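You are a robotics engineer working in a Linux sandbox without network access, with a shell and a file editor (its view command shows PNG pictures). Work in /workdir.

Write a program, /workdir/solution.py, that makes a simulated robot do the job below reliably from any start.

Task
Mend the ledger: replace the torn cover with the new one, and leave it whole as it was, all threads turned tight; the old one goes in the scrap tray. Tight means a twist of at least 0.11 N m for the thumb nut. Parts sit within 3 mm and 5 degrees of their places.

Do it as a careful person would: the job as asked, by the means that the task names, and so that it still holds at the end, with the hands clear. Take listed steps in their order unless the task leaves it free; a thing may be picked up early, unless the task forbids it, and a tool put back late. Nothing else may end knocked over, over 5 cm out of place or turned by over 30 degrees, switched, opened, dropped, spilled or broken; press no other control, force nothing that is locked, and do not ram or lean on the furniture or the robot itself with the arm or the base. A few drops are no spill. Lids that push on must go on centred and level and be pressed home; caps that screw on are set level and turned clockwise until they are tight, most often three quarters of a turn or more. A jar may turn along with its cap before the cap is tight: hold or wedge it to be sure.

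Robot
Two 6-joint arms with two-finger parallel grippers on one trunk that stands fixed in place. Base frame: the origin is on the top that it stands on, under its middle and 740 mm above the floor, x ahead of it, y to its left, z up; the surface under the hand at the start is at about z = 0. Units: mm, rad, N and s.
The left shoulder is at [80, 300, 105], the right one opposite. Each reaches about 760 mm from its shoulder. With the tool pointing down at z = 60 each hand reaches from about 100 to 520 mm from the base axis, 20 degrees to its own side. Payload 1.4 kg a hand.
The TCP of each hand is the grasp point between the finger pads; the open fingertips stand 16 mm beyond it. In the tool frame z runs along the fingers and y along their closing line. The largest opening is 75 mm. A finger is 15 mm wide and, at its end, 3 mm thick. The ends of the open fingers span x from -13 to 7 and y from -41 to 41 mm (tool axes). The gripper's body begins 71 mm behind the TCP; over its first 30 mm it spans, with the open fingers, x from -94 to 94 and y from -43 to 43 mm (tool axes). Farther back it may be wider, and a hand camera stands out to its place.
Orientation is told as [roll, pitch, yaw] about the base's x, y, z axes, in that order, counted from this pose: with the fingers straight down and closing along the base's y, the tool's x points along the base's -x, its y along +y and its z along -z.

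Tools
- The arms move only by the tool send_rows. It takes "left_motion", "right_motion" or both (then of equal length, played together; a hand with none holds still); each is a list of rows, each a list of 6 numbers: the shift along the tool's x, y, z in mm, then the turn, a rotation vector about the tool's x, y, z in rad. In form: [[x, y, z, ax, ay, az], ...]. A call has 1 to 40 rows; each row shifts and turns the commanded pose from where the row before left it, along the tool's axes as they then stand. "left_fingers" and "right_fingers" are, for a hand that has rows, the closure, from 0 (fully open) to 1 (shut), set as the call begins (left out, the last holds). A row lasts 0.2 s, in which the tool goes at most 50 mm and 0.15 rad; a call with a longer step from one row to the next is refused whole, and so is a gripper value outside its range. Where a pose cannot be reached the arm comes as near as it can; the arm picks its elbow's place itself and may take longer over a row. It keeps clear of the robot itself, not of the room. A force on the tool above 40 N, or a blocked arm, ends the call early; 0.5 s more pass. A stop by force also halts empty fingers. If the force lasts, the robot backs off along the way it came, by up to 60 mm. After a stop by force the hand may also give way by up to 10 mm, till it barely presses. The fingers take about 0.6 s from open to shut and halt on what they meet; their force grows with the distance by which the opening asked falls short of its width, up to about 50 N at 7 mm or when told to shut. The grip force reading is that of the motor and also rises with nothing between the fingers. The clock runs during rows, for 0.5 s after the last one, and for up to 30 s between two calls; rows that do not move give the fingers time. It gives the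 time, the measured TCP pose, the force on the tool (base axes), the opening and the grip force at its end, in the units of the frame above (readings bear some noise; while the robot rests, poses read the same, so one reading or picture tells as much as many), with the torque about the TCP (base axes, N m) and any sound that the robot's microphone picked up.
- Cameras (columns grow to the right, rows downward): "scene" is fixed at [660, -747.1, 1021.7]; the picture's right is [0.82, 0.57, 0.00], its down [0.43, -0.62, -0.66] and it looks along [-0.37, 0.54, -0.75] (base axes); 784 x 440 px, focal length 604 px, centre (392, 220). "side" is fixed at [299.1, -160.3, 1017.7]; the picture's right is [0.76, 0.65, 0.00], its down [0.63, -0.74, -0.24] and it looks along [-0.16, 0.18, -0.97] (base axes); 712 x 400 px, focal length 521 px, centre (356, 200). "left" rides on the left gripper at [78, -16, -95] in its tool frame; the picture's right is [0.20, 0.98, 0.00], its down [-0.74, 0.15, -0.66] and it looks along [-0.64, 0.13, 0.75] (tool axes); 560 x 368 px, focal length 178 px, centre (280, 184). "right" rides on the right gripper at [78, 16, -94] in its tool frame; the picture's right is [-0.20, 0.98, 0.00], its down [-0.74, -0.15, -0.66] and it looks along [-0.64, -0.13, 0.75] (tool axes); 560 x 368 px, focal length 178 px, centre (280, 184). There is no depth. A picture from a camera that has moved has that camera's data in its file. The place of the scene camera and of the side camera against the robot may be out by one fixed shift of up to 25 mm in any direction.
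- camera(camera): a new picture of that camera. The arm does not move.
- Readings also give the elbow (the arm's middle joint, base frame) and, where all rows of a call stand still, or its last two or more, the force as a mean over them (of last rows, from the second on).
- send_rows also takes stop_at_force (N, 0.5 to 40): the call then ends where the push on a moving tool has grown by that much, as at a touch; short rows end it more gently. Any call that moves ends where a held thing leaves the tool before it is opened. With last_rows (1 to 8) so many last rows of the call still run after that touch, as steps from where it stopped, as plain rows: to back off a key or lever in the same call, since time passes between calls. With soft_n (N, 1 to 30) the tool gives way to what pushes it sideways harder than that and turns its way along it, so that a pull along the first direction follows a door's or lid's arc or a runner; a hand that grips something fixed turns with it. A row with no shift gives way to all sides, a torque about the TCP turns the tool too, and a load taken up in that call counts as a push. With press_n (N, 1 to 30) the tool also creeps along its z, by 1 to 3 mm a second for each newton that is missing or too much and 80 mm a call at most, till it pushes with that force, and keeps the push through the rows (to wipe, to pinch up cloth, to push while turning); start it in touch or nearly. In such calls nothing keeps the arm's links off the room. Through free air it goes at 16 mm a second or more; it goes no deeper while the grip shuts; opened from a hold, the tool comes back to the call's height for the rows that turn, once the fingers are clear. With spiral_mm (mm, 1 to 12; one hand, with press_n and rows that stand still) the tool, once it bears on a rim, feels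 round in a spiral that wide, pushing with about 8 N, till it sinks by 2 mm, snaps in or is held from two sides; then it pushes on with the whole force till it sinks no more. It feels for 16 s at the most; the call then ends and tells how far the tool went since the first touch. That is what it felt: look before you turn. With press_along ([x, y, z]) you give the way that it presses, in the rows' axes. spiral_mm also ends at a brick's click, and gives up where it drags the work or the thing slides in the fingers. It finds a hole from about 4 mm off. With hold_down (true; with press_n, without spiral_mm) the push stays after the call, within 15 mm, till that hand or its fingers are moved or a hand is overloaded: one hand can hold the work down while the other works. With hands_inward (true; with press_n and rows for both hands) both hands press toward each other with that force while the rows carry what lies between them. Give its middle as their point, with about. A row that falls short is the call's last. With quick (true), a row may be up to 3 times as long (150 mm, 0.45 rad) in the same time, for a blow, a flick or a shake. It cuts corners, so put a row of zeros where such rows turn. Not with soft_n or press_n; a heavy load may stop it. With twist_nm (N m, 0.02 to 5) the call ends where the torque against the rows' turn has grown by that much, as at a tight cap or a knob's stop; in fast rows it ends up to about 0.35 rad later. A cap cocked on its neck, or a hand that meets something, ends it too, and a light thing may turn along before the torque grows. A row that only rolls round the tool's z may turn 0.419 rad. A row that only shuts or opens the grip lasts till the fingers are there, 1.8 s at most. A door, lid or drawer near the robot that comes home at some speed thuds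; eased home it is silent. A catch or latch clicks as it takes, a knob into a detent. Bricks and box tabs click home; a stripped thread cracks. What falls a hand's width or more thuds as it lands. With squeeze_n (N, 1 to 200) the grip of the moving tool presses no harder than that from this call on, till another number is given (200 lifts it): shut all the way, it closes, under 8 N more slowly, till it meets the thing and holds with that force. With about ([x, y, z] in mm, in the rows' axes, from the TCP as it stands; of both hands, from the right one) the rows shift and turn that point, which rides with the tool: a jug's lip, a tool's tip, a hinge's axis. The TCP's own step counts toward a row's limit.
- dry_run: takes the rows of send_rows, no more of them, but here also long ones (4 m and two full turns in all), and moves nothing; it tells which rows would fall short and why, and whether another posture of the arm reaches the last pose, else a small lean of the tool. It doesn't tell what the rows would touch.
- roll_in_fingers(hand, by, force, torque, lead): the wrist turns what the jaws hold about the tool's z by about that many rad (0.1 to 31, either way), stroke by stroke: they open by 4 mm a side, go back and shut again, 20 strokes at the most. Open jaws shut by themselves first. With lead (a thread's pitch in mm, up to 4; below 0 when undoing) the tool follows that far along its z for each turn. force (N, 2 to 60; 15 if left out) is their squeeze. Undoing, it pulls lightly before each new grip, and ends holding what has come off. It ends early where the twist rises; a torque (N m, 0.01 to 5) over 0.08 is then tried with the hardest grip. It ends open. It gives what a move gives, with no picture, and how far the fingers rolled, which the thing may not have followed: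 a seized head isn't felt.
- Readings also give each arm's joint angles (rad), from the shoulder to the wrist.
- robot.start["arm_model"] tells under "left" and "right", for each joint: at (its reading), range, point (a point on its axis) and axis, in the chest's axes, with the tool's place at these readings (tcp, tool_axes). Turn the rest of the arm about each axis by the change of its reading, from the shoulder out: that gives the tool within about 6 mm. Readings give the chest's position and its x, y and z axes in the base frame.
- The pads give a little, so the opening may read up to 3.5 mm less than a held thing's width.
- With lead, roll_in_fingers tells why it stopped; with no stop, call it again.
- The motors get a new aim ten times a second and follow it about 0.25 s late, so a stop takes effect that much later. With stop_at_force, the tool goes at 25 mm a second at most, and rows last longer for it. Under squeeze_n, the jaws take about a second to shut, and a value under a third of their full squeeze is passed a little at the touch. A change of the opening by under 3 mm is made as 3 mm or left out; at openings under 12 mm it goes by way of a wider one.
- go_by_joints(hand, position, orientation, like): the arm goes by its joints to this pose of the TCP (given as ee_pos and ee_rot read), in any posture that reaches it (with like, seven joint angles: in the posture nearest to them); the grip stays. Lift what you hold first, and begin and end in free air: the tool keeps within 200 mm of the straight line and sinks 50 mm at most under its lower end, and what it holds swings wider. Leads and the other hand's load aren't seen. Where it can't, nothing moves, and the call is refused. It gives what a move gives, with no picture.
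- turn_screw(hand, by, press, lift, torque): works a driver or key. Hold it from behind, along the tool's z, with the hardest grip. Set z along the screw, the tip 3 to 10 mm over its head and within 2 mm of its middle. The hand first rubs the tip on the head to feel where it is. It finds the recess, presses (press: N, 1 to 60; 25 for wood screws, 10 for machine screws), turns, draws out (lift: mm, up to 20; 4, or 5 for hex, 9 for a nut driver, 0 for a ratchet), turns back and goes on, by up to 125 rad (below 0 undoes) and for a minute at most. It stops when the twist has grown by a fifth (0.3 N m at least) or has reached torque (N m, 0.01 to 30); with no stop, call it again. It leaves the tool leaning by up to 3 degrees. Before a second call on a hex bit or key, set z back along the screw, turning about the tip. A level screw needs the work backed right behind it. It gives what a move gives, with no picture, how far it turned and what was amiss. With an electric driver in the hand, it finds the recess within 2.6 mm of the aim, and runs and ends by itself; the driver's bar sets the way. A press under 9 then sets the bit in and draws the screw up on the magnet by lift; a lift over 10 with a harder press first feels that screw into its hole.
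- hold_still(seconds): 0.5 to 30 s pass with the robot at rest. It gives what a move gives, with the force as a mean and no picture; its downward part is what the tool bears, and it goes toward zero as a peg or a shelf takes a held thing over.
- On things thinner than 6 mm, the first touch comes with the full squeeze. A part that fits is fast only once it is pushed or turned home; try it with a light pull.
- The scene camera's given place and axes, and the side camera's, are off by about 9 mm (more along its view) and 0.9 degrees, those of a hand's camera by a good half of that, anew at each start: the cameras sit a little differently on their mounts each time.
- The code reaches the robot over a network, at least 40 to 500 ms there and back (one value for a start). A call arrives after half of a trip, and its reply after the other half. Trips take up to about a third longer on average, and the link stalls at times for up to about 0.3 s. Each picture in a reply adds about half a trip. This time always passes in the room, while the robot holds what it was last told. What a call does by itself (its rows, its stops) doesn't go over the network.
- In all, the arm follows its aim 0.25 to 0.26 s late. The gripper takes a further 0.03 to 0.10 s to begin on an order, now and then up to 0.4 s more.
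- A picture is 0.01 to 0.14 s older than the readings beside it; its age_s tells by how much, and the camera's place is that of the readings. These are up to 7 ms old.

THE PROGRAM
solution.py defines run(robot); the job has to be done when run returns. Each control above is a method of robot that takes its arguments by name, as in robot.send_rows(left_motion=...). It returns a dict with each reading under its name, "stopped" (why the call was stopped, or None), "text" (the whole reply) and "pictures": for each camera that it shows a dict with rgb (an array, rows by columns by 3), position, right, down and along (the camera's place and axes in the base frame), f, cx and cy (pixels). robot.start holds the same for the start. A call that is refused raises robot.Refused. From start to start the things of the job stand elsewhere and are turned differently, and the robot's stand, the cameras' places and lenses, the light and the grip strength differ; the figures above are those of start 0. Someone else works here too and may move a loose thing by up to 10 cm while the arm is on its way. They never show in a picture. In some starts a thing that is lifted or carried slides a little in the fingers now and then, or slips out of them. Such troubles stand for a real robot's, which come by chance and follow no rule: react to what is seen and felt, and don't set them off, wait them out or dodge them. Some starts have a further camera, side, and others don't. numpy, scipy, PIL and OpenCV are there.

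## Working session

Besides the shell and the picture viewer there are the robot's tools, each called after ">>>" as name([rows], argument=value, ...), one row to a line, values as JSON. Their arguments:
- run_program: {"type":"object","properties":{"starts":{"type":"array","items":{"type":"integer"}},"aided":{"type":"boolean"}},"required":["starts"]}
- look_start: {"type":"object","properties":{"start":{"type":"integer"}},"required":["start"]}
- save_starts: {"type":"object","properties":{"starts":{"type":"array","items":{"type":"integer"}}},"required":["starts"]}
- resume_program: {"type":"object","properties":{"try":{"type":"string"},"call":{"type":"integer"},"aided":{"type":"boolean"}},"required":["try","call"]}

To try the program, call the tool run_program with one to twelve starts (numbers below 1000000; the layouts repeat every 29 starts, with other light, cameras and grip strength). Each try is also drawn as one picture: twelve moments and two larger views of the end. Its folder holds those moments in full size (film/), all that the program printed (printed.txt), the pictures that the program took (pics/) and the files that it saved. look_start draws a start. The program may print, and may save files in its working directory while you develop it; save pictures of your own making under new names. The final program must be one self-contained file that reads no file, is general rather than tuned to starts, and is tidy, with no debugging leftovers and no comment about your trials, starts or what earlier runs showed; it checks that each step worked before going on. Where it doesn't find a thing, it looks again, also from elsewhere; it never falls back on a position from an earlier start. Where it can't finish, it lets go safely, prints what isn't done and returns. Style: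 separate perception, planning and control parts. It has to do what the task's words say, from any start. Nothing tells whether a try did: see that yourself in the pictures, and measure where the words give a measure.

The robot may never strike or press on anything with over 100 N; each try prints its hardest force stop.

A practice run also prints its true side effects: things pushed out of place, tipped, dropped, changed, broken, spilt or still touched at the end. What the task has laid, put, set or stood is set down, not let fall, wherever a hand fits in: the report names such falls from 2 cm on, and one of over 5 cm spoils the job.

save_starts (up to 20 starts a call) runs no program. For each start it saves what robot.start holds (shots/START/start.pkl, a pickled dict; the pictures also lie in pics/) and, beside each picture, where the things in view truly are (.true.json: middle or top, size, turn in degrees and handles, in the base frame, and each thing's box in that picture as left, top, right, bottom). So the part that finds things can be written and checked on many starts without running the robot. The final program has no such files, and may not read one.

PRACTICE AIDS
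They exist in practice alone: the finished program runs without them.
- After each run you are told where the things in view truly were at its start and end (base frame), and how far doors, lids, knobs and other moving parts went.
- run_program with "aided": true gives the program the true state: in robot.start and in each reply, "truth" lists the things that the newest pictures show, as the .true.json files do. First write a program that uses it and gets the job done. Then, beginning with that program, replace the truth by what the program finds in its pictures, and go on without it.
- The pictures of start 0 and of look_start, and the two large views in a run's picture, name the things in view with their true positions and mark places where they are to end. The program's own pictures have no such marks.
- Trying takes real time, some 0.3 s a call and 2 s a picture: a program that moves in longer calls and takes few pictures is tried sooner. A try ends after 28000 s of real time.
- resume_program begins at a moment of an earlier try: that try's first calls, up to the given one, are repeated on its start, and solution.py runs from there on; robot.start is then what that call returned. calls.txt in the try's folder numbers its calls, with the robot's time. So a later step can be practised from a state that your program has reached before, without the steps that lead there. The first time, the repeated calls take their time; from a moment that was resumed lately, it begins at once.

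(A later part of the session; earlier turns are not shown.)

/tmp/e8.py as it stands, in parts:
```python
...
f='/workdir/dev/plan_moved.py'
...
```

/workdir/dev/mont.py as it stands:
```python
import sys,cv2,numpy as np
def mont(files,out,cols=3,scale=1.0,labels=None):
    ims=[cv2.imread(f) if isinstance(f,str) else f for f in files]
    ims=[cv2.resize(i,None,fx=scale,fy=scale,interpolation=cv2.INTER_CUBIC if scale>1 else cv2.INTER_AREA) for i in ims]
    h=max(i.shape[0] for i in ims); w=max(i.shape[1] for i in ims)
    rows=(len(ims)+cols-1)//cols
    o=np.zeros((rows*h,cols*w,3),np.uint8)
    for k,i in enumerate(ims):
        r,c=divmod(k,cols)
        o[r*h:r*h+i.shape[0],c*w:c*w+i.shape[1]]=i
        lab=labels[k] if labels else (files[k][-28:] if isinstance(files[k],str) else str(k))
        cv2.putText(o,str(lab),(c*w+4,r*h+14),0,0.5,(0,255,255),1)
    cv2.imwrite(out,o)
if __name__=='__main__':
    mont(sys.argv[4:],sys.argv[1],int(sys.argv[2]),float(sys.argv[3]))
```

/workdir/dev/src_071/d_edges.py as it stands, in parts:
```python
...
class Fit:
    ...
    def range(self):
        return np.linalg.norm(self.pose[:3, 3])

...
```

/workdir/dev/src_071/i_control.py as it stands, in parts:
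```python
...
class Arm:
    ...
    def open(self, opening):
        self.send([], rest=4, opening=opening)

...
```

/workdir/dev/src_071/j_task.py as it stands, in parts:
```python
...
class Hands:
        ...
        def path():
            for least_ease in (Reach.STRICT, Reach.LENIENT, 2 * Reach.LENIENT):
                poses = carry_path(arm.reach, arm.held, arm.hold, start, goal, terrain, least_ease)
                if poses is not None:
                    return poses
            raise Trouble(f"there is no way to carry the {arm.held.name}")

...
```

>>> run_program(starts=[193,194,195,196,197,198,199,200,201,202,203,204])

```text
start 193: the program ran to its end; ended at 1195 s after 466 calls; force stops 0; side effects: none; picture: runs/071_start193/film.png
truly, at the start (base frame, mm): post-bound ledger middle [357.0, 42.0, 23.0], turned 95.0 degrees; new cover middle [283.0, -216.0, 6.0], turned 42.0 degrees; thumb nut middle [421.0, 117.0, 46.0], turned 95.0 degrees; thumb nut middle [282.0, 106.0, 46.0], turned 95.0 degrees; torn cover middle [357.0, 42.0, 33.0], turned 95.0 degrees; scrap top [305.0, 295.0, 4.0], turned 90.0 degrees; scrap tray middle [305.0, 295.0, 14.0], turned 90.0 degrees; pocket volume middle [305.0, -434.0, 62.0], turned 90.0 degrees; pocket volume middle [305.0, -488.0, 62.0], turned 90.0 degrees; sorting stand middle [305.0, -515.0, 19.0], turned 90.0 degrees; pocket volume middle [305.0, -542.0, 62.0], turned -90.0 degrees; pocket volume middle [305.0, -596.0, 62.0], turned 90.0 degrees
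truly, at the end (base frame, mm): post-bound ledger middle [353.0, 44.0, 23.0], turned 96.0 degrees; new cover middle [353.0, 44.0, 33.0], turned 96.0 degrees; thumb nut middle [416.0, 120.0, 46.0], turned -140.0 degrees; thumb nut middle [276.0, 106.0, 46.0], turned -153.0 degrees; torn cover middle [304.0, 291.0, 10.0], turned 90.0 degrees; scrap top [305.0, 295.0, 4.0], turned 90.0 degrees; pocket volume middle [305.0, -434.0, 62.0], turned 90.0 degrees; pocket volume middle [305.0, -488.0, 62.0], turned 90.0 degrees; scrap tray middle [305.0, 295.0, 14.0], turned 90.0 degrees; pocket volume middle [305.0, -542.0, 62.0], turned -90.0 degrees; sorting stand middle [305.0, -515.0, 19.0], turned 90.0 degrees; pocket volume middle [305.0, -596.0, 62.0], turned 90.0 degrees; teak book case middle [285.0, -760.0, 40.0], turned 90.0 degrees
the new cover is not where it was
the nut does not take on its thread
The ledger is mended.

start 194: the program ran to its end; ended at 1112 s after 407 calls; force stops 0; side effects: none; picture: runs/071_start194/film.png
truly, at the start (base frame, mm): post-bound ledger middle [279.0, 6.0, 23.0], turned 91.0 degrees; new cover middle [280.0, -255.0, 6.0], turned 116.0 degrees; thumb nut middle [349.0, 76.0, 46.0], turned 91.0 degrees; thumb nut middle [209.0, 75.0, 46.0], turned 91.0 degrees; torn cover middle [279.0, 6.0, 33.0], turned 91.0 degrees; scrap top [305.0, 295.0, 4.0], turned 90.0 degrees; scrap tray middle [305.0, 295.0, 14.0], turned 90.0 degrees; pocket volume middle [305.0, -434.0, 62.0], turned 90.0 degrees; pocket volume middle [305.0, -488.0, 62.0], turned 90.0 degrees; sorting stand middle [305.0, -515.0, 19.0], turned 90.0 degrees; pocket volume middle [305.0, -542.0, 62.0], turned -90.0 degrees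; pocket volume middle [305.0, -596.0, 62.0], turned 90.0 degrees
truly, at the end (base frame, mm): post-bound ledger middle [280.0, 7.0, 23.0], turned 90.0 degrees; new cover middle [281.0, 7.0, 33.0], turned 90.0 degrees; thumb nut middle [350.0, 77.0, 46.0], turned 174.0 degrees; thumb nut middle [210.0, 77.0, 46.0], turned -166.0 degrees; torn cover middle [302.0, 291.0, 10.0], turned 90.0 degrees; scrap top [305.0, 295.0, 4.0], turned 90.0 degrees; pocket volume middle [305.0, -434.0, 62.0], turned 90.0 degrees; pocket volume middle [305.0, -488.0, 62.0], turned 90.0 degrees; scrap tray middle [305.0, 295.0, 14.0], turned 90.0 degrees; pocket volume middle [305.0, -542.0, 62.0], turned -90.0 degrees; sorting stand middle [305.0, -515.0, 19.0], turned 90.0 degrees; pocket volume middle [305.0, -596.0, 62.0], turned 90.0 degrees; teak book case middle [285.0, -760.0, 40.0], turned 90.0 degrees
the nut does not take on its thread
the thumb nut is not where it was
The ledger is mended.

start 195: the program ran to its end; ended at 1191 s after 379 calls; force stops 0; side effects: none; picture: runs/071_start195/film.png
truly, at the start (base frame, mm): post-bound ledger middle [313.0, 140.0, 23.0], turned 96.0 degrees; new cover middle [228.0, -138.0, 6.0], turned -17.0 degrees; thumb nut middle [375.0, 217.0, 46.0], turned 96.0 degrees; thumb nut middle [236.0, 202.0, 46.0], turned 96.0 degrees; torn cover middle [313.0, 140.0, 33.0], turned 96.0 degrees; scrap top [305.0, 395.0, 4.0], turned 90.0 degrees; pocket volume middle [305.0, -334.0, 62.0], turned 90.0 degrees; pocket volume middle [305.0, -388.0, 62.0], turned 90.0 degrees; scrap tray middle [305.0, 395.0, 14.0], turned 90.0 degrees; pocket volume middle [305.0, -442.0, 62.0], turned -90.0 degrees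; sorting stand middle [305.0, -415.0, 19.0], turned 90.0 degrees; pocket volume middle [305.0, -496.0, 62.0], turned 90.0 degrees; teak book case middle [285.0, -660.0, 40.0], turned 90.0 degrees
truly, at the end (base frame, mm): post-bound ledger middle [306.0, 142.0, 23.0], turned 98.0 degrees; new cover middle [306.0, 141.0, 33.0], turned 98.0 degrees; thumb nut middle [366.0, 220.0, 46.0], turned -149.0 degrees; thumb nut middle [227.0, 201.0, 46.0], turned -157.0 degrees; torn cover middle [306.0, 392.0, 10.0], turned 90.0 degrees; scrap top [305.0, 395.0, 4.0], turned 90.0 degrees; pocket volume middle [305.0, -334.0, 62.0], turned 90.0 degrees; pocket volume middle [305.0, -388.0, 62.0], turned 90.0 degrees; pocket volume middle [305.0, -442.0, 62.0], turned -90.0 degrees; sorting stand middle [305.0, -415.0, 19.0], turned 90.0 degrees; scrap tray middle [305.0, 395.0, 14.0], turned 90.0 degrees; pocket volume middle [305.0, -496.0, 62.0], turned 90.0 degrees; teak book case middle [285.0, -660.0, 40.0], turned 90.0 degrees; picture card middle [-4.0, -660.0, 133.0], turned 90.0 degrees
The ledger is mended.

start 196: the program ran to its end; ended at 1031 s after 344 calls; force stops 0; side effects: none; picture: runs/071_start196/film.png
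truly, at the start (base frame, mm): post-bound ledger middle [259.0, 0.0, 23.0], turned 106.0 degrees; new cover middle [281.0, -277.0, 6.0], turned 174.0 degrees; thumb nut middle [308.0, 86.0, 46.0], turned 106.0 degrees; thumb nut middle [173.0, 48.0, 46.0], turned 106.0 degrees; torn cover middle [259.0, 0.0, 33.0], turned 106.0 degrees; scrap top [255.0, 245.0, 4.0], turned 90.0 degrees; scrap tray middle [255.0, 245.0, 14.0], turned 90.0 degrees; pocket volume middle [255.0, -484.0, 62.0], turned 90.0 degrees; pocket volume middle [255.0, -538.0, 62.0], turned 90.0 degrees; sorting stand middle [255.0, -565.0, 19.0], turned 90.0 degrees; pocket volume middle [255.0, -592.0, 62.0], turned -90.0 degrees
truly, at the end (base frame, mm): post-bound ledger middle [259.0, 0.0, 23.0], turned 107.0 degrees; new cover middle [260.0, -1.0, 33.0], turned 107.0 degrees; thumb nut middle [306.0, 87.0, 46.0], turned -134.0 degrees; thumb nut middle [172.0, 46.0, 46.0], turned -137.0 degrees; torn cover middle [255.0, 250.0, 10.0], turned -90.0 degrees; scrap top [255.0, 245.0, 4.0], turned 90.0 degrees; pocket volume middle [255.0, -484.0, 62.0], turned 90.0 degrees; scrap tray middle [255.0, 245.0, 14.0], turned 90.0 degrees; pocket volume middle [255.0, -538.0, 62.0], turned 90.0 degrees; pocket volume middle [255.0, -592.0, 62.0], turned -90.0 degrees; sorting stand middle [255.0, -565.0, 19.0], turned 90.0 degrees; pocket volume middle [255.0, -646.0, 62.0], turned 90.0 degrees
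The ledger is mended.

start 197: the program ran to its end; ended at 1256 s after 431 calls; force stops 0; side effects: none; picture: runs/071_start197/film.png
truly, at the start (base frame, mm): post-bound ledger middle [193.0, -13.0, 23.0], turned 71.0 degrees; new cover middle [264.0, -289.0, 6.0], turned -86.0 degrees; thumb nut middle [282.0, 31.0, 46.0], turned 71.0 degrees; thumb nut middle [149.0, 76.0, 46.0], turned 71.0 degrees; torn cover middle [193.0, -12.0, 33.0], turned 71.0 degrees; scrap top [255.0, 245.0, 4.0], turned 90.0 degrees; scrap tray middle [255.0, 245.0, 14.0], turned 90.0 degrees; pocket volume middle [255.0, -484.0, 62.0], turned 90.0 degrees; pocket volume middle [255.0, -538.0, 62.0], turned 90.0 degrees; sorting stand middle [255.0, -565.0, 19.0], turned 90.0 degrees; pocket volume middle [255.0, -592.0, 62.0], turned -90.0 degrees; pocket volume middle [255.0, -646.0, 62.0], turned 90.0 degrees
truly, at the end (base frame, mm): post-bound ledger middle [197.0, -6.0, 23.0], turned 71.0 degrees; new cover middle [196.0, -6.0, 33.0], turned 71.0 degrees; thumb nut middle [286.0, 36.0, 46.0], turned 172.0 degrees; thumb nut middle [154.0, 83.0, 46.0], turned -173.0 degrees; torn cover middle [254.0, 241.0, 10.0], turned 90.0 degrees; scrap top [255.0, 245.0, 4.0], turned 90.0 degrees; pocket volume middle [255.0, -484.0, 62.0], turned 90.0 degrees; scrap tray middle [255.0, 245.0, 14.0], turned 90.0 degrees; pocket volume middle [255.0, -538.0, 62.0], turned 90.0 degrees; pocket volume middle [255.0, -592.0, 62.0], turned -90.0 degrees; sorting stand middle [255.0, -565.0, 19.0], turned 90.0 degrees; pocket volume middle [255.0, -646.0, 62.0], turned 90.0 degrees
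the nut does not take on its thread
the thumb nut is not where it was
The ledger is mended.

start 198: the program ran to its end; ended at 1068 s after 361 calls; force stops 0; side effects: none; picture: runs/071_start198/film.png
truly, at the start (base frame, mm): post-bound ledger middle [248.0, -26.0, 23.0], turned 97.0 degrees; new cover middle [281.0, -291.0, 6.0], turned 23.0 degrees; thumb nut middle [309.0, 51.0, 46.0], turned 97.0 degrees; thumb nut middle [170.0, 34.0, 46.0], turned 97.0 degrees; torn cover middle [248.0, -26.0, 33.0], turned 97.0 degrees; scrap top [305.0, 195.0, 4.0], turned 90.0 degrees; scrap tray middle [305.0, 195.0, 14.0], turned 90.0 degrees; pocket volume middle [305.0, -534.0, 62.0], turned 90.0 degrees; pocket volume middle [305.0, -588.0, 62.0], turned 90.0 degrees; sorting stand middle [305.0, -615.0, 19.0], turned 90.0 degrees; pocket volume middle [305.0, -642.0, 62.0], turned -90.0 degrees; pocket volume middle [305.0, -696.0, 62.0], turned 90.0 degrees
truly, at the end (base frame, mm): post-bound ledger middle [241.0, -21.0, 23.0], turned 99.0 degrees; new cover middle [241.0, -21.0, 33.0], turned 100.0 degrees; thumb nut middle [299.0, 59.0, 46.0], turned -177.0 degrees; thumb nut middle [161.0, 36.0, 46.0], turned -147.0 degrees; torn cover middle [307.0, 190.0, 10.0], turned 90.0 degrees; scrap top [305.0, 195.0, 4.0], turned 90.0 degrees; pocket volume middle [305.0, -534.0, 62.0], turned 90.0 degrees; scrap tray middle [305.0, 195.0, 14.0], turned 90.0 degrees; pocket volume middle [305.0, -588.0, 62.0], turned 90.0 degrees; sorting stand middle [305.0, -615.0, 19.0], turned 90.0 degrees; pocket volume middle [305.0, -642.0, 62.0], turned -90.0 degrees; pocket volume middle [305.0, -696.0, 62.0], turned 90.0 degrees
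The ledger is mended.

start 199: the program ran to its end; ended at 1009 s after 360 calls; force stops 0; side effects: none; picture: runs/071_start199/film.png
truly, at the start (base frame, mm): post-bound ledger middle [240.0, -37.0, 23.0], turned 82.0 degrees; new cover middle [283.0, -293.0, 6.0], turned 56.0 degrees; thumb nut middle [319.0, 22.0, 46.0], turned 82.0 degrees; thumb nut middle [180.0, 41.0, 46.0], turned 82.0 degrees; torn cover middle [240.0, -37.0, 33.0], turned 82.0 degrees; scrap top [305.0, 195.0, 4.0], turned 90.0 degrees; scrap tray middle [305.0, 195.0, 14.0], turned 90.0 degrees; pocket volume middle [305.0, -534.0, 62.0], turned 90.0 degrees; pocket volume middle [305.0, -588.0, 62.0], turned 90.0 degrees; sorting stand middle [305.0, -615.0, 19.0], turned 90.0 degrees; pocket volume middle [305.0, -642.0, 62.0], turned -90.0 degrees; pocket volume middle [305.0, -696.0, 62.0], turned 90.0 degrees
truly, at the end (base frame, mm): post-bound ledger middle [238.0, -37.0, 23.0], turned 83.0 degrees; new cover middle [237.0, -37.0, 33.0], turned 83.0 degrees; thumb nut middle [316.0, 24.0, 46.0], turned -146.0 degrees; thumb nut middle [177.0, 41.0, 46.0], turned -142.0 degrees; torn cover middle [304.0, 192.0, 10.0], turned 90.0 degrees; scrap top [305.0, 195.0, 4.0], turned 90.0 degrees; pocket volume middle [305.0, -534.0, 62.0], turned 90.0 degrees; scrap tray middle [305.0, 195.0, 14.0], turned 90.0 degrees; pocket volume middle [305.0, -588.0, 62.0], turned 90.0 degrees; sorting stand middle [305.0, -615.0, 19.0], turned 90.0 degrees; pocket volume middle [305.0, -642.0, 62.0], turned -90.0 degrees; pocket volume middle [305.0, -696.0, 62.0], turned 90.0 degrees
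The ledger is mended.

start 200: the program ran to its end; ended at 1102 s after 385 calls; force stops 0; side effects: none; picture: runs/071_start200/film.png
truly, at the start (base frame, mm): post-bound ledger middle [328.0, 13.0, 23.0], turned 109.0 degrees; new cover middle [268.0, -268.0, 6.0], turned 177.0 degrees; thumb nut middle [372.0, 101.0, 46.0], turned 109.0 degrees; thumb nut middle [239.0, 56.0, 46.0], turned 109.0 degrees; torn cover middle [328.0, 13.0, 33.0], turned 109.0 degrees; scrap top [305.0, 295.0, 4.0], turned 90.0 degrees; scrap tray middle [305.0, 295.0, 14.0], turned 90.0 degrees; pocket volume middle [305.0, -434.0, 62.0], turned 90.0 degrees; pocket volume middle [305.0, -488.0, 62.0], turned 90.0 degrees; sorting stand middle [305.0, -515.0, 19.0], turned 90.0 degrees; pocket volume middle [305.0, -542.0, 62.0], turned -90.0 degrees; pocket volume middle [305.0, -596.0, 62.0], turned 90.0 degrees
truly, at the end (base frame, mm): post-bound ledger middle [323.0, 20.0, 23.0], turned 108.0 degrees; new cover middle [323.0, 19.0, 33.0], turned 109.0 degrees; thumb nut middle [368.0, 108.0, 46.0], turned -106.0 degrees; thumb nut middle [235.0, 64.0, 46.0], turned -120.0 degrees; torn cover middle [304.0, 291.0, 10.0], turned 90.0 degrees; scrap top [305.0, 295.0, 4.0], turned 90.0 degrees; pocket volume middle [305.0, -434.0, 62.0], turned 90.0 degrees; pocket volume middle [305.0, -488.0, 62.0], turned 90.0 degrees; scrap tray middle [305.0, 295.0, 14.0], turned 90.0 degrees; pocket volume middle [305.0, -542.0, 62.0], turned -90.0 degrees; sorting stand middle [305.0, -515.0, 19.0], turned 90.0 degrees; pocket volume middle [305.0, -596.0, 62.0], turned 90.0 degrees; teak book case middle [285.0, -760.0, 40.0], turned 90.0 degrees
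The ledger is mended.

start 201: the program ran to its end; ended at 1160 s after 430 calls; force stops 0; side effects: none; picture: runs/071_start201/film.png
truly, at the start (base frame, mm): post-bound ledger middle [198.0, -104.0, 23.0], turned 118.0 degrees; new cover middle [253.0, -378.0, 6.0], turned 93.0 degrees; thumb nut middle [227.0, -10.0, 46.0], turned 118.0 degrees; thumb nut middle [103.0, -76.0, 46.0], turned 118.0 degrees; torn cover middle [198.0, -104.0, 33.0], turned 118.0 degrees; scrap top [305.0, 195.0, 4.0], turned 90.0 degrees; scrap tray middle [305.0, 195.0, 14.0], turned 90.0 degrees; pocket volume middle [305.0, -534.0, 62.0], turned 90.0 degrees; pocket volume middle [305.0, -588.0, 62.0], turned 90.0 degrees; sorting stand middle [305.0, -615.0, 19.0], turned 90.0 degrees; pocket volume middle [305.0, -642.0, 62.0], turned -90.0 degrees; pocket volume middle [305.0, -696.0, 62.0], turned 90.0 degrees
truly, at the end (base frame, mm): post-bound ledger middle [201.0, -99.0, 23.0], turned 116.0 degrees; new cover middle [202.0, -99.0, 33.0], turned 116.0 degrees; thumb nut middle [234.0, -6.0, 46.0], turned -144.0 degrees; thumb nut middle [108.0, -67.0, 46.0], turned -171.0 degrees; torn cover middle [301.0, 190.0, 10.0], turned 90.0 degrees; scrap top [305.0, 195.0, 4.0], turned 90.0 degrees; pocket volume middle [305.0, -534.0, 62.0], turned 90.0 degrees; scrap tray middle [305.0, 195.0, 14.0], turned 90.0 degrees; pocket volume middle [305.0, -588.0, 62.0], turned 90.0 degrees; sorting stand middle [305.0, -615.0, 19.0], turned 90.0 degrees; pocket volume middle [305.0, -642.0, 62.0], turned -90.0 degrees; pocket volume middle [305.0, -696.0, 62.0], turned 90.0 degrees
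the new cover is not where it was
the nut does not take on its thread
The ledger is mended.

start 202: the program ran to its end; ended at 1045 s after 353 calls; force stops 0; side effects: none; picture: runs/071_start202/film.png
truly, at the start (base frame, mm): post-bound ledger middle [252.0, 57.0, 23.0], turned 88.0 degrees; new cover middle [274.0, -261.0, 6.0], turned 51.0 degrees; thumb nut middle [325.0, 124.0, 46.0], turned 88.0 degrees; thumb nut middle [185.0, 128.0, 46.0], turned 88.0 degrees; torn cover middle [252.0, 57.0, 33.0], turned 88.0 degrees; scrap top [305.0, 295.0, 4.0], turned 90.0 degrees; scrap tray middle [305.0, 295.0, 14.0], turned 90.0 degrees; pocket volume middle [305.0, -434.0, 62.0], turned 90.0 degrees; pocket volume middle [305.0, -488.0, 62.0], turned 90.0 degrees; sorting stand middle [305.0, -515.0, 19.0], turned 90.0 degrees; pocket volume middle [305.0, -542.0, 62.0], turned -90.0 degrees; pocket volume middle [305.0, -596.0, 62.0], turned 90.0 degrees
truly, at the end (base frame, mm): post-bound ledger middle [251.0, 62.0, 23.0], turned 88.0 degrees; new cover middle [252.0, 62.0, 33.0], turned 88.0 degrees; thumb nut middle [324.0, 129.0, 46.0], turned 149.0 degrees; thumb nut middle [184.0, 134.0, 46.0], turned -162.0 degrees; torn cover middle [303.0, 292.0, 10.0], turned 90.0 degrees; scrap top [305.0, 295.0, 4.0], turned 90.0 degrees; pocket volume middle [305.0, -434.0, 62.0], turned 90.0 degrees; pocket volume middle [305.0, -488.0, 62.0], turned 90.0 degrees; scrap tray middle [305.0, 295.0, 14.0], turned 90.0 degrees; pocket volume middle [305.0, -542.0, 62.0], turned -90.0 degrees; sorting stand middle [305.0, -515.0, 19.0], turned 90.0 degrees; pocket volume middle [305.0, -596.0, 62.0], turned 90.0 degrees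; teak book case middle [285.0, -760.0, 40.0], turned 90.0 degrees
The ledger is mended.

start 203: the program ran to its end; ended at 1246 s after 385 calls; force stops 0; side effects: none; picture: runs/071_start203/film.png
truly, at the start (base frame, mm): post-bound ledger middle [343.0, 62.0, 23.0], turned 98.0 degrees; new cover middle [252.0, -244.0, 6.0], turned -20.0 degrees; thumb nut middle [403.0, 141.0, 46.0], turned 98.0 degrees; thumb nut middle [264.0, 121.0, 46.0], turned 98.0 degrees; torn cover middle [343.0, 62.0, 33.0], turned 98.0 degrees; scrap top [305.0, 295.0, 4.0], turned 90.0 degrees; scrap tray middle [305.0, 295.0, 14.0], turned 90.0 degrees; pocket volume middle [305.0, -434.0, 62.0], turned 90.0 degrees; pocket volume middle [305.0, -488.0, 62.0], turned 90.0 degrees; sorting stand middle [305.0, -515.0, 19.0], turned 90.0 degrees; pocket volume middle [305.0, -542.0, 62.0], turned -90.0 degrees
truly, at the end (base frame, mm): post-bound ledger middle [345.0, 62.0, 23.0], turned 97.0 degrees; new cover middle [346.0, 62.0, 33.0], turned 98.0 degrees; thumb nut middle [406.0, 140.0, 46.0], turned 178.0 degrees; thumb nut middle [267.0, 122.0, 46.0], turned -161.0 degrees; torn cover middle [304.0, 291.0, 10.0], turned 90.0 degrees; scrap top [305.0, 295.0, 4.0], turned 90.0 degrees; pocket volume middle [305.0, -434.0, 62.0], turned 90.0 degrees; pocket volume middle [305.0, -488.0, 62.0], turned 90.0 degrees; scrap tray middle [305.0, 295.0, 14.0], turned 90.0 degrees; pocket volume middle [305.0, -542.0, 62.0], turned -90.0 degrees; sorting stand middle [305.0, -515.0, 19.0], turned 90.0 degrees; pocket volume middle [305.0, -596.0, 62.0], turned 90.0 degrees; teak book case middle [285.0, -760.0, 40.0], turned 90.0 degrees
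The ledger is mended.

start 204: the program ran to its end; ended at 1355 s after 465 calls; force stops 0; side effects: none; picture: runs/071_start204/film.png
truly, at the start (base frame, mm): post-bound ledger middle [212.0, -33.0, 23.0], turned 79.0 degrees; new cover middle [282.0, -294.0, 6.0], turned 77.0 degrees; thumb nut middle [294.0, 21.0, 46.0], turned 79.0 degrees; thumb nut middle [157.0, 49.0, 46.0], turned 79.0 degrees; torn cover middle [212.0, -33.0, 33.0], turned 79.0 degrees; scrap top [305.0, 245.0, 4.0], turned 90.0 degrees; scrap tray middle [305.0, 245.0, 14.0], turned 90.0 degrees; pocket volume middle [305.0, -484.0, 62.0], turned 90.0 degrees; pocket volume middle [305.0, -538.0, 62.0], turned 90.0 degrees; sorting stand middle [305.0, -565.0, 19.0], turned 90.0 degrees; pocket volume middle [305.0, -592.0, 62.0], turned -90.0 degrees; pocket volume middle [305.0, -646.0, 62.0], turned 90.0 degrees
truly, at the end (base frame, mm): post-bound ledger middle [207.0, -29.0, 23.0], turned 79.0 degrees; new cover middle [206.0, -29.0, 33.0], turned 79.0 degrees; thumb nut middle [289.0, 26.0, 46.0], turned -159.0 degrees; thumb nut middle [151.0, 53.0, 46.0], turned -105.0 degrees; torn cover middle [305.0, 243.0, 10.0], turned 90.0 degrees; scrap top [305.0, 245.0, 4.0], turned 90.0 degrees; pocket volume middle [305.0, -484.0, 62.0], turned 90.0 degrees; scrap tray middle [305.0, 245.0, 14.0], turned 90.0 degrees; pocket volume middle [305.0, -538.0, 62.0], turned 90.0 degrees; pocket volume middle [305.0, -592.0, 62.0], turned -90.0 degrees; sorting stand middle [305.0, -565.0, 19.0], turned 90.0 degrees; pocket volume middle [305.0, -646.0, 62.0], turned 90.0 degrees
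the new cover slipped from the right hand
the new cover is not where it was
the nut does not take on its thread
The ledger is mended.
```

```bash
cd /workdir && ls runs/071_start194 runs/071_start194/film | head -40; python - <<'EOF'
import cv2,glob,sys
sys.path.insert(0,'dev')
from mont import mont
ims=[];lab=[]
for s in range(193,205):
    im=cv2.imread(f'runs/071_start{s}/film.png');ims.append(cv2.resize(im[620:980,0:640],(560,315)));lab.append(str(s))
mont(ims,'view/m.png',3,1,lab)
EOF
```

```text
runs/071_start194:
calls.txt
film
film.png
pics
printed.txt
solution.py

runs/071_start194/film:
00_0s.png
01_38s.png
02_71s.png
03_120s.png
04_178s.png
05_259s.png
06_332s.png
07_467s.png
08_585s.png
09_824s.png
10_963s.png
11_1112s.png
```

View /workdir/view/m.png

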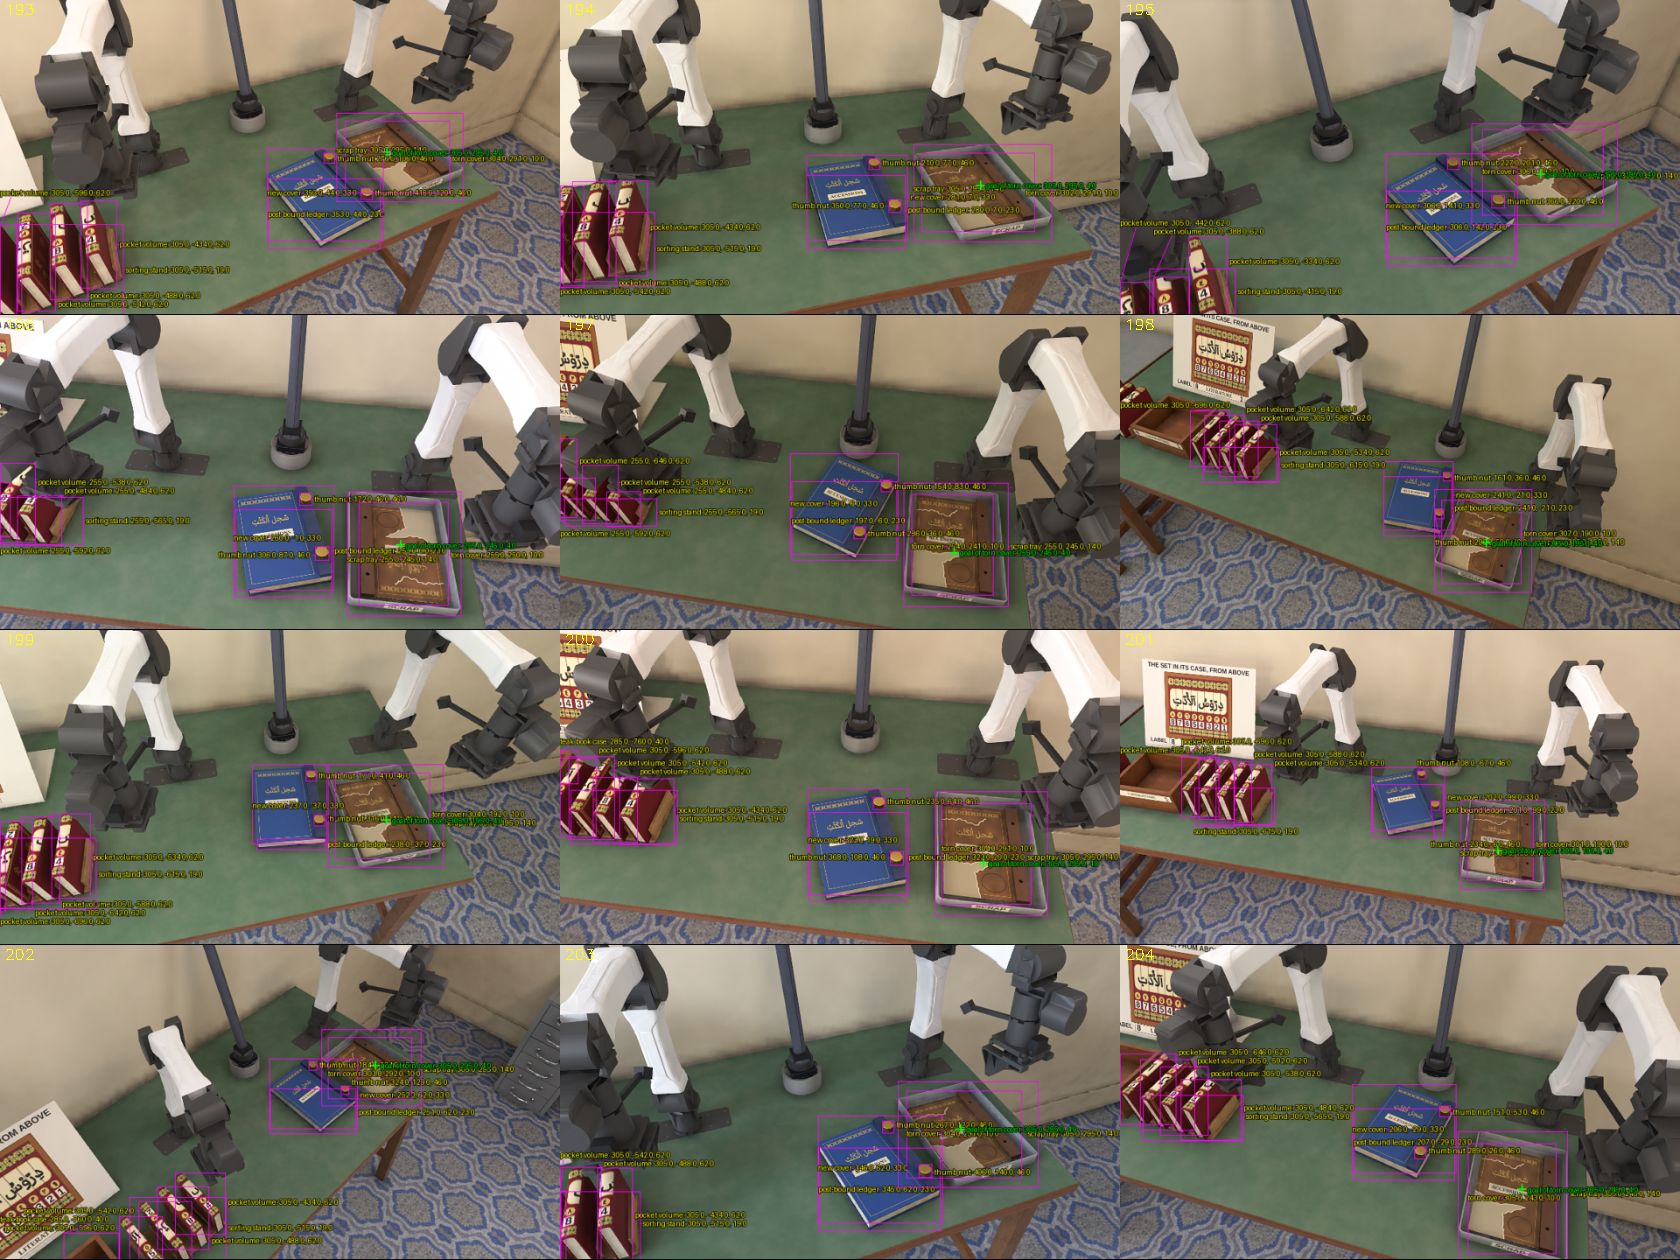

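```bash
cd /workdir && head -c 900 runs/071_start194/calls.txt; echo; cat runs/071_start194/printed.txt; ls runs/071_start194/pics | wc -l; sed -n 200,290p runs/071_start194/calls.txt | cut -c1-150
```

```text
1 1.7 s send_rows
2 1.9 s camera
3 5.1 s send_rows
4 5.2 s camera
5 8.2 s send_rows
6 8.3 s camera
7 13.0 s send_rows
8 13.2 s camera
9 17.8 s send_rows
10 18.0 s camera
11 20.8 s send_rows
12 22.5 s send_rows
13 22.6 s camera
14 25.8 s send_rows
15 25.9 s camera
16 28.4 s send_rows
17 28.6 s camera
18 33.3 s send_rows
19 33.4 s camera
20 38.2 s send_rows
21 38.3 s camera
22 41.2 s send_rows
23 46.8 s send_rows
24 46.9 s camera
25 51.7 s send_rows
26 51.9 s camera
27 55.4 s send_rows
28 55.5 s camera
29 61.6 s send_rows
30 61.7 s camera
31 65.2 s send_rows
32 65.3 s camera
33 70.8 s send_rows
34 70.9 s camera
35 72.7 s send_rows
36 72.9 s camera
37 74.3 s send_rows
38 75.3 s send_rows
39 76.4 s send_rows
40 77.5 s send_rows
41 78.7 s send_rows
42 79.8 s send_rows
43 79.9 s camera
44 81.8 s send_rows
45 89.7 s send_rows
46 94.1 s send_rows
47 103.4 s send_rows
48 107.9 s send_rows
49 108.
the nut does not take on its thread
the thumb nut is not where it was
The ledger is mended.
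180
200 548.1 s send_rows
201 548.2 s camera
202 552.8 s send_rows
203 554.4 s send_rows
204 556.5 s send_rows
205 556.6 s camera
206 561.7 s send_rows
207 565.9 s send_rows
208 567.8 s send_rows
209 567.9 s camera
210 569.9 s send_rows
211 570.0 s camera
212 571.4 s send_rows
213 572.6 s send_rows
214 575.3 s send_rows
215 577.2 s send_rows
216 577.3 s camera
217 585.2 s send_rows
218 585.3 s camera
219 593.0 s send_rows
220 593.1 s camera
221 594.6 s send_rows
222 595.6 s send_rows
223 596.7 s send_rows
224 597.7 s send_rows
225 598.8 s send_rows
226 599.8 s send_rows
227 600.9 s send_rows
228 602.0 s send_rows
229 604.0 s send_rows
230 611.1 s send_rows
231 618.2 s send_rows
232 619.2 s send_rows
233 621.1 s send_rows
234 622.1 s send_rows
235 626.6 s send_rows
236 635.9 s send_rows
237 640.2 s send_rows
238 649.5 s send_rows
239 651.7 s send_rows
240 651.9 s camera
241 656.0 s send_rows
242 664.7 s send_rows
243 668.9 s send_rows
244 678.6 s send_rows
245 682.9 s send_rows
246 691.8 s send_rows
247 694.1 s send_rows
248 694.2 s camera
249 698.3 s send_rows
250 707.4 s send_rows
251 711.7 s send_rows
252 721.6 s send_rows
253 725.8 s send_rows
254 735.9 s send_rows
255 738.2 s send_rows
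256 738.4 s camera
257 742.5 s send_rows
258 751.4 s send_rows
259 755.6 s send_rows
260 759.9 s send_rows
261 761.8 s send_rows
262 763.0 s send_rows
263 764.3 s send_rows
264 765.5 s send_rows
265 766.8 s send_rows
266 768.0 s send_rows
267 769.3 s send_rows
268 770.6 s send_rows
269 771.8 s send_rows
270 775.9 s send_rows
271 776.0 s camera
272 777.9 s send_rows
273 779.1 s go_by_joints
274 785.7 s send_rows
275 787.5 s send_rows
276 787.7 s camera
277 789.6 s send_rows
278 789.8 s camera
279 791.1 s send_rows
280 792.4 s send_rows
281 795.1 s send_rows
282 797.0 s send_rows
283 797.1 s camera
284 802.4 s send_rows
285 802.5 s camera
286 805.4 s send_rows
287 805.5 s camera
288 807.0 s send_rows
289 808.1 s send_rows
290 809.1 s send_rows
```

```bash
cd /workdir && for r in 069_start1020 069_start1025; do echo == $r; grep -n -B14 "does not take" runs/$r/trace.txt | cut -c1-220; done | head -70
```

```text
== 069_start1020
231-260   send l {'opening': 0} (219.2 52.5 17.3 y-32.6 t0.5) lag [0.4 0.5 1.0 | 0.1 0.1 0.1] F [ 0.4  -0.51  0.19] M [ 0.   -0.01  0.  ] w 22.9 
232-260 == carry t=638 left
233-262 held thumb nut [0.7 -0.3 0.7 | 0.0 -1.5 0.0] <359 42 0 y149 t0> <229 53 9 y-144 t0>
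234-262   settled [0.8 0.0 0.8 | -0.1 -1.1 0.1]
235-264 held thumb nut [1.4 -0.4 0.3 | 0.0 -5.2 -0.0] <359 42 0 y149 t0> <185 4 59 y68 t5>
236-264 sight l new cover True  (231.1 -78.7 27.0 y79.4 t0.0) 118/1.00 <241 -78 27 y80 t0>
237-266 held thumb nut [1.0 -0.3 1.5 | 0.0 -6.5 -0.0] <359 42 0 y149 t0> <185 4 50 y-64 t5>
238-266 sight l new cover True  (230.0 -78.7 27.0 y79.5 t0.0) 151/0.92 <241 -78 27 y80 t0>
239-274   settled [1.3 2.0 1.3 | -0.3 0.4 0.4]
240-277   send l {'opening': 0, 'twist_nm': 0.11} (177.8 4.8 62.3 y176.9 t1.2) lag [2.7 -2.2 -5.6 | 0.2 1.3 -0.3] F [0.  2.  0.8] M [-0.02 -0.02 -0.04] w 22.9 
241-279   send l {} (175.4 3.8 64.2 y176.8 t0.4) lag [1.1 -1.9 0.9 | 0.1 0.3 0.0] F [-0.1   0.5  -1.32] M [-0.03 -0.07 -0.01] w 23.1 
242-280   send l {} (175.6 2.9 67.1 y176.8 t0.4) lag [1.0 -0.9 1.0 | 0.1 0.3 0.0] F [-0.36  1.54 -1.67] M [ 0.   -0.03  0.04] w 23.1 
243-281   send l {} (175.5 2.8 69.7 y176.8 t0.4) lag [1.0 -0.9 1.2 | 0.3 0.3 0.0] F [-0.34  1.5  -1.13] M [-0.04 -0.01 -0.02] w 23.1 
244-281 comes_up True (175.5 2.8 69.7 y176.8 t0.4) [-0.34  1.5  -1.13] <359 42 0 y149 t0> <186 4 52 y75 t4>
245:281 !! trouble the nut does not take on its thread
--
364-426   send l {'opening': 0} (401.2 -29.0 17.4 y46.1 t0.1) lag [-0.3 0.6 1.3 | -0.1 0.0 -0.2] F [-0.63  0.51  0.13] M [ 0.01 -0.02  0.01] w 22.9 
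365-426 == carry t=1042 left
366-428 held thumb nut [0.5 -0.2 1.4 | 0.0 -2.4 -0.0] <412 -26 11 y149 t0> <188 4 39 y-38 t0>
367-429   settled [0.2 0.8 -1.8 | -0.1 -0.2 -0.1]
368-431 held thumb nut [0.7 -0.1 1.2 | 0.0 -2.7 -0.0] <330 -22 59 y138 t3> <188 4 39 y-38 t0>
369-431 sight l new cover True  (233.6 -79.7 27.0 y78.5 t0.0) 125/0.95 <244 -78 27 y79 t0>
370-433 held thumb nut [0.5 -0.1 0.6 | 0.0 -1.0 -0.0] <327 -23 51 y166 t1> <188 4 39 y-38 t0>
371-433 sight l new cover True  (234.0 -79.7 27.0 y78.4 t0.0) 131/0.92 <244 -78 27 y79 t0>
372-441   settled [-1.3 -0.5 -0.8 | -0.0 0.0 -0.0]
373-444   send l {'opening': 0, 'twist_nm': 0.11} (314.7 -26.3 63.7 y25.8 t0.8) lag [0.0 0.0 0.0 | 0.0 0.0 0.0] F [ 3.6 -3.   3. ] M [0.19 0.1  0.01] w 22.7 STOP row 7 (left hand): the torque grew by the amount asked; th
374-446   send l {} (314.4 -26.9 65.5 y25.8 t0.4) lag [0.7 -0.6 1.3 | 0.1 0.3 0.1] F [-1.84  1.63 -2.1 ] M [-0.05  0.   -0.04] w 22.7 
375-447   send l {} (313.7 -26.2 67.3 y25.9 t0.5) lag [1.2 0.4 2.2 | -0.1 0.4 -0.1] F [-1.03  0.94 -1.2 ] M [-0.03  0.   -0.01] w 22.7 
376-448   send l {} (313.3 -26.0 69.6 y26.0 t0.6) lag [1.6 0.8 3.1 | -0.3 0.4 -0.1] F [-1.39  1.42 -1.45] M [-0.02 -0.02  0.02] w 22.7 
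377-448 comes_up True (313.3 -26.0 69.6 y26.0 t0.6) [-1.39  1.42 -1.45] <325 -24 51 y135 t0> <189 4 39 y-38 t0>
378:448 !! trouble the nut does not take on its thread
== 069_start1025
260-325   send l {'opening': 0} (362.3 180.9 16.2 y-21.7 t0.2) lag [-0.1 -0.6 0.4 | -0.1 -0.3 0.0] F [ 0.99 -0.37  0.22] M [ 0.07 -0.01 -0.01] w 23.0 
261-325 == carry t=973 left
262-327 held thumb nut [-0.4 -0.2 0.2 | 0.0 -0.2 0.0] <360 178 9 y112 t0> <126 147 39 y-167 t0>
263-327   settled [1.0 -0.2 1.1 | 0.0 0.2 -0.0]
264-329 held thumb nut [-0.3 -0.0 -0.1 | 0.0 -0.5 0.0] <268 138 60 y176 t0> <126 147 39 y-167 t0>
265-329 sight l new cover True  (190.9 74.3 27.0 y85.7 t0.0) 96/0.97 <191 71 27 y85 t0>
266-331 held thumb nut [-0.2 -0.1 -0.3 | 0.0 -0.2 0.0] <265 136 53 y-149 t0> <126 147 39 y-167 t0>
267-331 sight l new cover True  (191.9 74.1 27.0 y85.7 t0.0) 127/0.93 <191 71 27 y85 t0>
268-339   settled [0.5 -0.2 -1.0 | 0.1 0.0 -0.0]
269-342   send l {'opening': 0, 'twist_nm': 0.11} (265.9 136.5 61.5 y-152.1 t0.4) lag [-1.0 1.3 -3.8 | -0.4 0.2 -0.3] F [ 2.2 -1.3  2.7] M [-0.05  0.01  0.03] w 22.6 
270-344   send l {} (265.6 137.7 64.8 y-152.2 t0.3) lag [0.5 -0.5 1.2 | 0.3 -0.1 0.1] F [-0.79 -0.39 -1.26] M [-0.01 -0.01  0.02] w 22.6 
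271-345   send l {} (264.4 138.8 65.4 y-152.2 t0.7) lag [-0.1 -2.1 3.3 | 0.6 -0.2 0.1] F [-0.56  0.41 -1.56] M [ 0.01 -0.05 -0.01] w 22.6 
272-346   send l {} (264.6 138.6 68.7 y-152.3 t0.5) lag [0.4 -1.8 3.0 | 0.5 -0.1 0.1] F [-0.05 -0.35 -1.27] M [-0.01 -0.01  0.03] w 22.6 
273-346 comes_up True (264.6 138.6 68.7 y-152.3 t0.5) [-0.05 -0.35 -1.27] <264 136 51 y-11 t6> <127 146 39 y-167 t0>
274:346 !! trouble the nut does not take on its thread
```

```bash
cd /workdir && python - <<'EOF'
import cv2,glob,sys,re
sys.path.insert(0,'dev')
from mont import mont
fs=sorted(glob.glob('runs/071_start194/pics/*.png'));print([f.split('/')[-1][:-4] for f in fs])
cams=[l.split()[0] for l in open('runs/071_start194/calls.txt') if 'camera' in l];print(len(cams),len(fs),cams[-45:])
EOF
```

```text
['000_left', '000_right', '000_scene', '000_side', '002_left', '005_left', '007_left', '010_left', '012_left', '016_right', '018_right', '021_right', '024_right', '026_right', '031_left', '033_left', '036_left', '039_left', '041_left', '044_left', '046_left', '054_left', '063_left', '075_left', '089_left', '103_left', '105_left', '111_left', '114_left', '117_left', '120_left', '128_left', '138_left', '151_left', '164_left', '167_left', '172_left', '174_left', '178_left', '180_left', '185_left', '188_left', '196_left', '199_left', '202_right', '204_right', '207_right', '209_right', '211_right', '214_right', '216_right', '223_right', '226_right', '228_right', '239_right', '244_right', '248_left', '250_left', '255_left', '258_left', '260_left', '282_left', '291_left', '300_left', '316_left', '321_left', '323_left', '328_left', '330_left', '332_left', '350_left', '355_left', '361_left', '368_left', '370_left', '373_left', '377_left', '379_left', '382_left', '384_left', '389_left', '392_left', '394_left',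 '417_left', '426_left', '434_left', '448_left', '452_left', '454_left', '456_left']
86 90 ['168', '170', '172', '174', '177', '179', '186', '188', '190', '201', '205', '209', '211', '216', '218', '220', '240', '248', '256', '271', '276', '278', '283', '285', '287', '304', '309', '315', '321', '323', '326', '330', '332', '335', '337', '342', '345', '347', '368', '376', '384', '397', '401', '403', '405']
```

```bash
cd /workdir && md5sum solution.py dev/solution_071.py && wc -l solution.py && python -c "import ast;ast.parse(open('solution.py').read());print('parses')" && grep -nE "open\(|pickle|truth|imwrite|\.save\(|np\.load|json" solution.py; ls -d runs/071_*; for d in runs/071_*; do echo "== $d"; tail -n 12 $d/printed.txt; done
```

```text
f3913cd84bb9ed5e806c154152fc0f09  solution.py
f3913cd84bb9ed5e806c154152fc0f09  dev/solution_071.py
2550 solution.py
parses
810:    def is_open(self, point):
1181:        return terrain.is_open(foot) and terrain.from_tall[self.plan.cells(sight_line)].all()
1836:    def open(self, opening):
2119:                if self.world.terrain().is_open(place[:3, 3]) and self.inspect(thing, place[:3, 3]):
2216:        arm.open(opening)
2251:                arm.open(max(42, arm.opening))
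2336:        arm.open(30)
2424:        arm.open(40)
runs/071_start193
runs/071_start194
runs/071_start195
runs/071_start196
runs/071_start197
runs/071_start198
runs/071_start199
runs/071_start200
runs/071_start201
runs/071_start202
runs/071_start203
runs/071_start204
== runs/071_start193
the new cover is not where it was
the nut does not take on its thread
The ledger is mended.
== runs/071_start194
the nut does not take on its thread
the thumb nut is not where it was
The ledger is mended.
== runs/071_start195
The ledger is mended.
== runs/071_start196
The ledger is mended.
== runs/071_start197
the nut does not take on its thread
the thumb nut is not where it was
The ledger is mended.
== runs/071_start198
The ledger is mended.
== runs/071_start199
The ledger is mended.
== runs/071_start200
The ledger is mended.
== runs/071_start201
the new cover is not where it was
the nut does not take on its thread
The ledger is mended.
== runs/071_start202
The ledger is mended.
== runs/071_start203
The ledger is mended.
== runs/071_start204
the new cover slipped from the right hand
the new cover is not where it was
the nut does not take on its thread
The ledger is mended.
```

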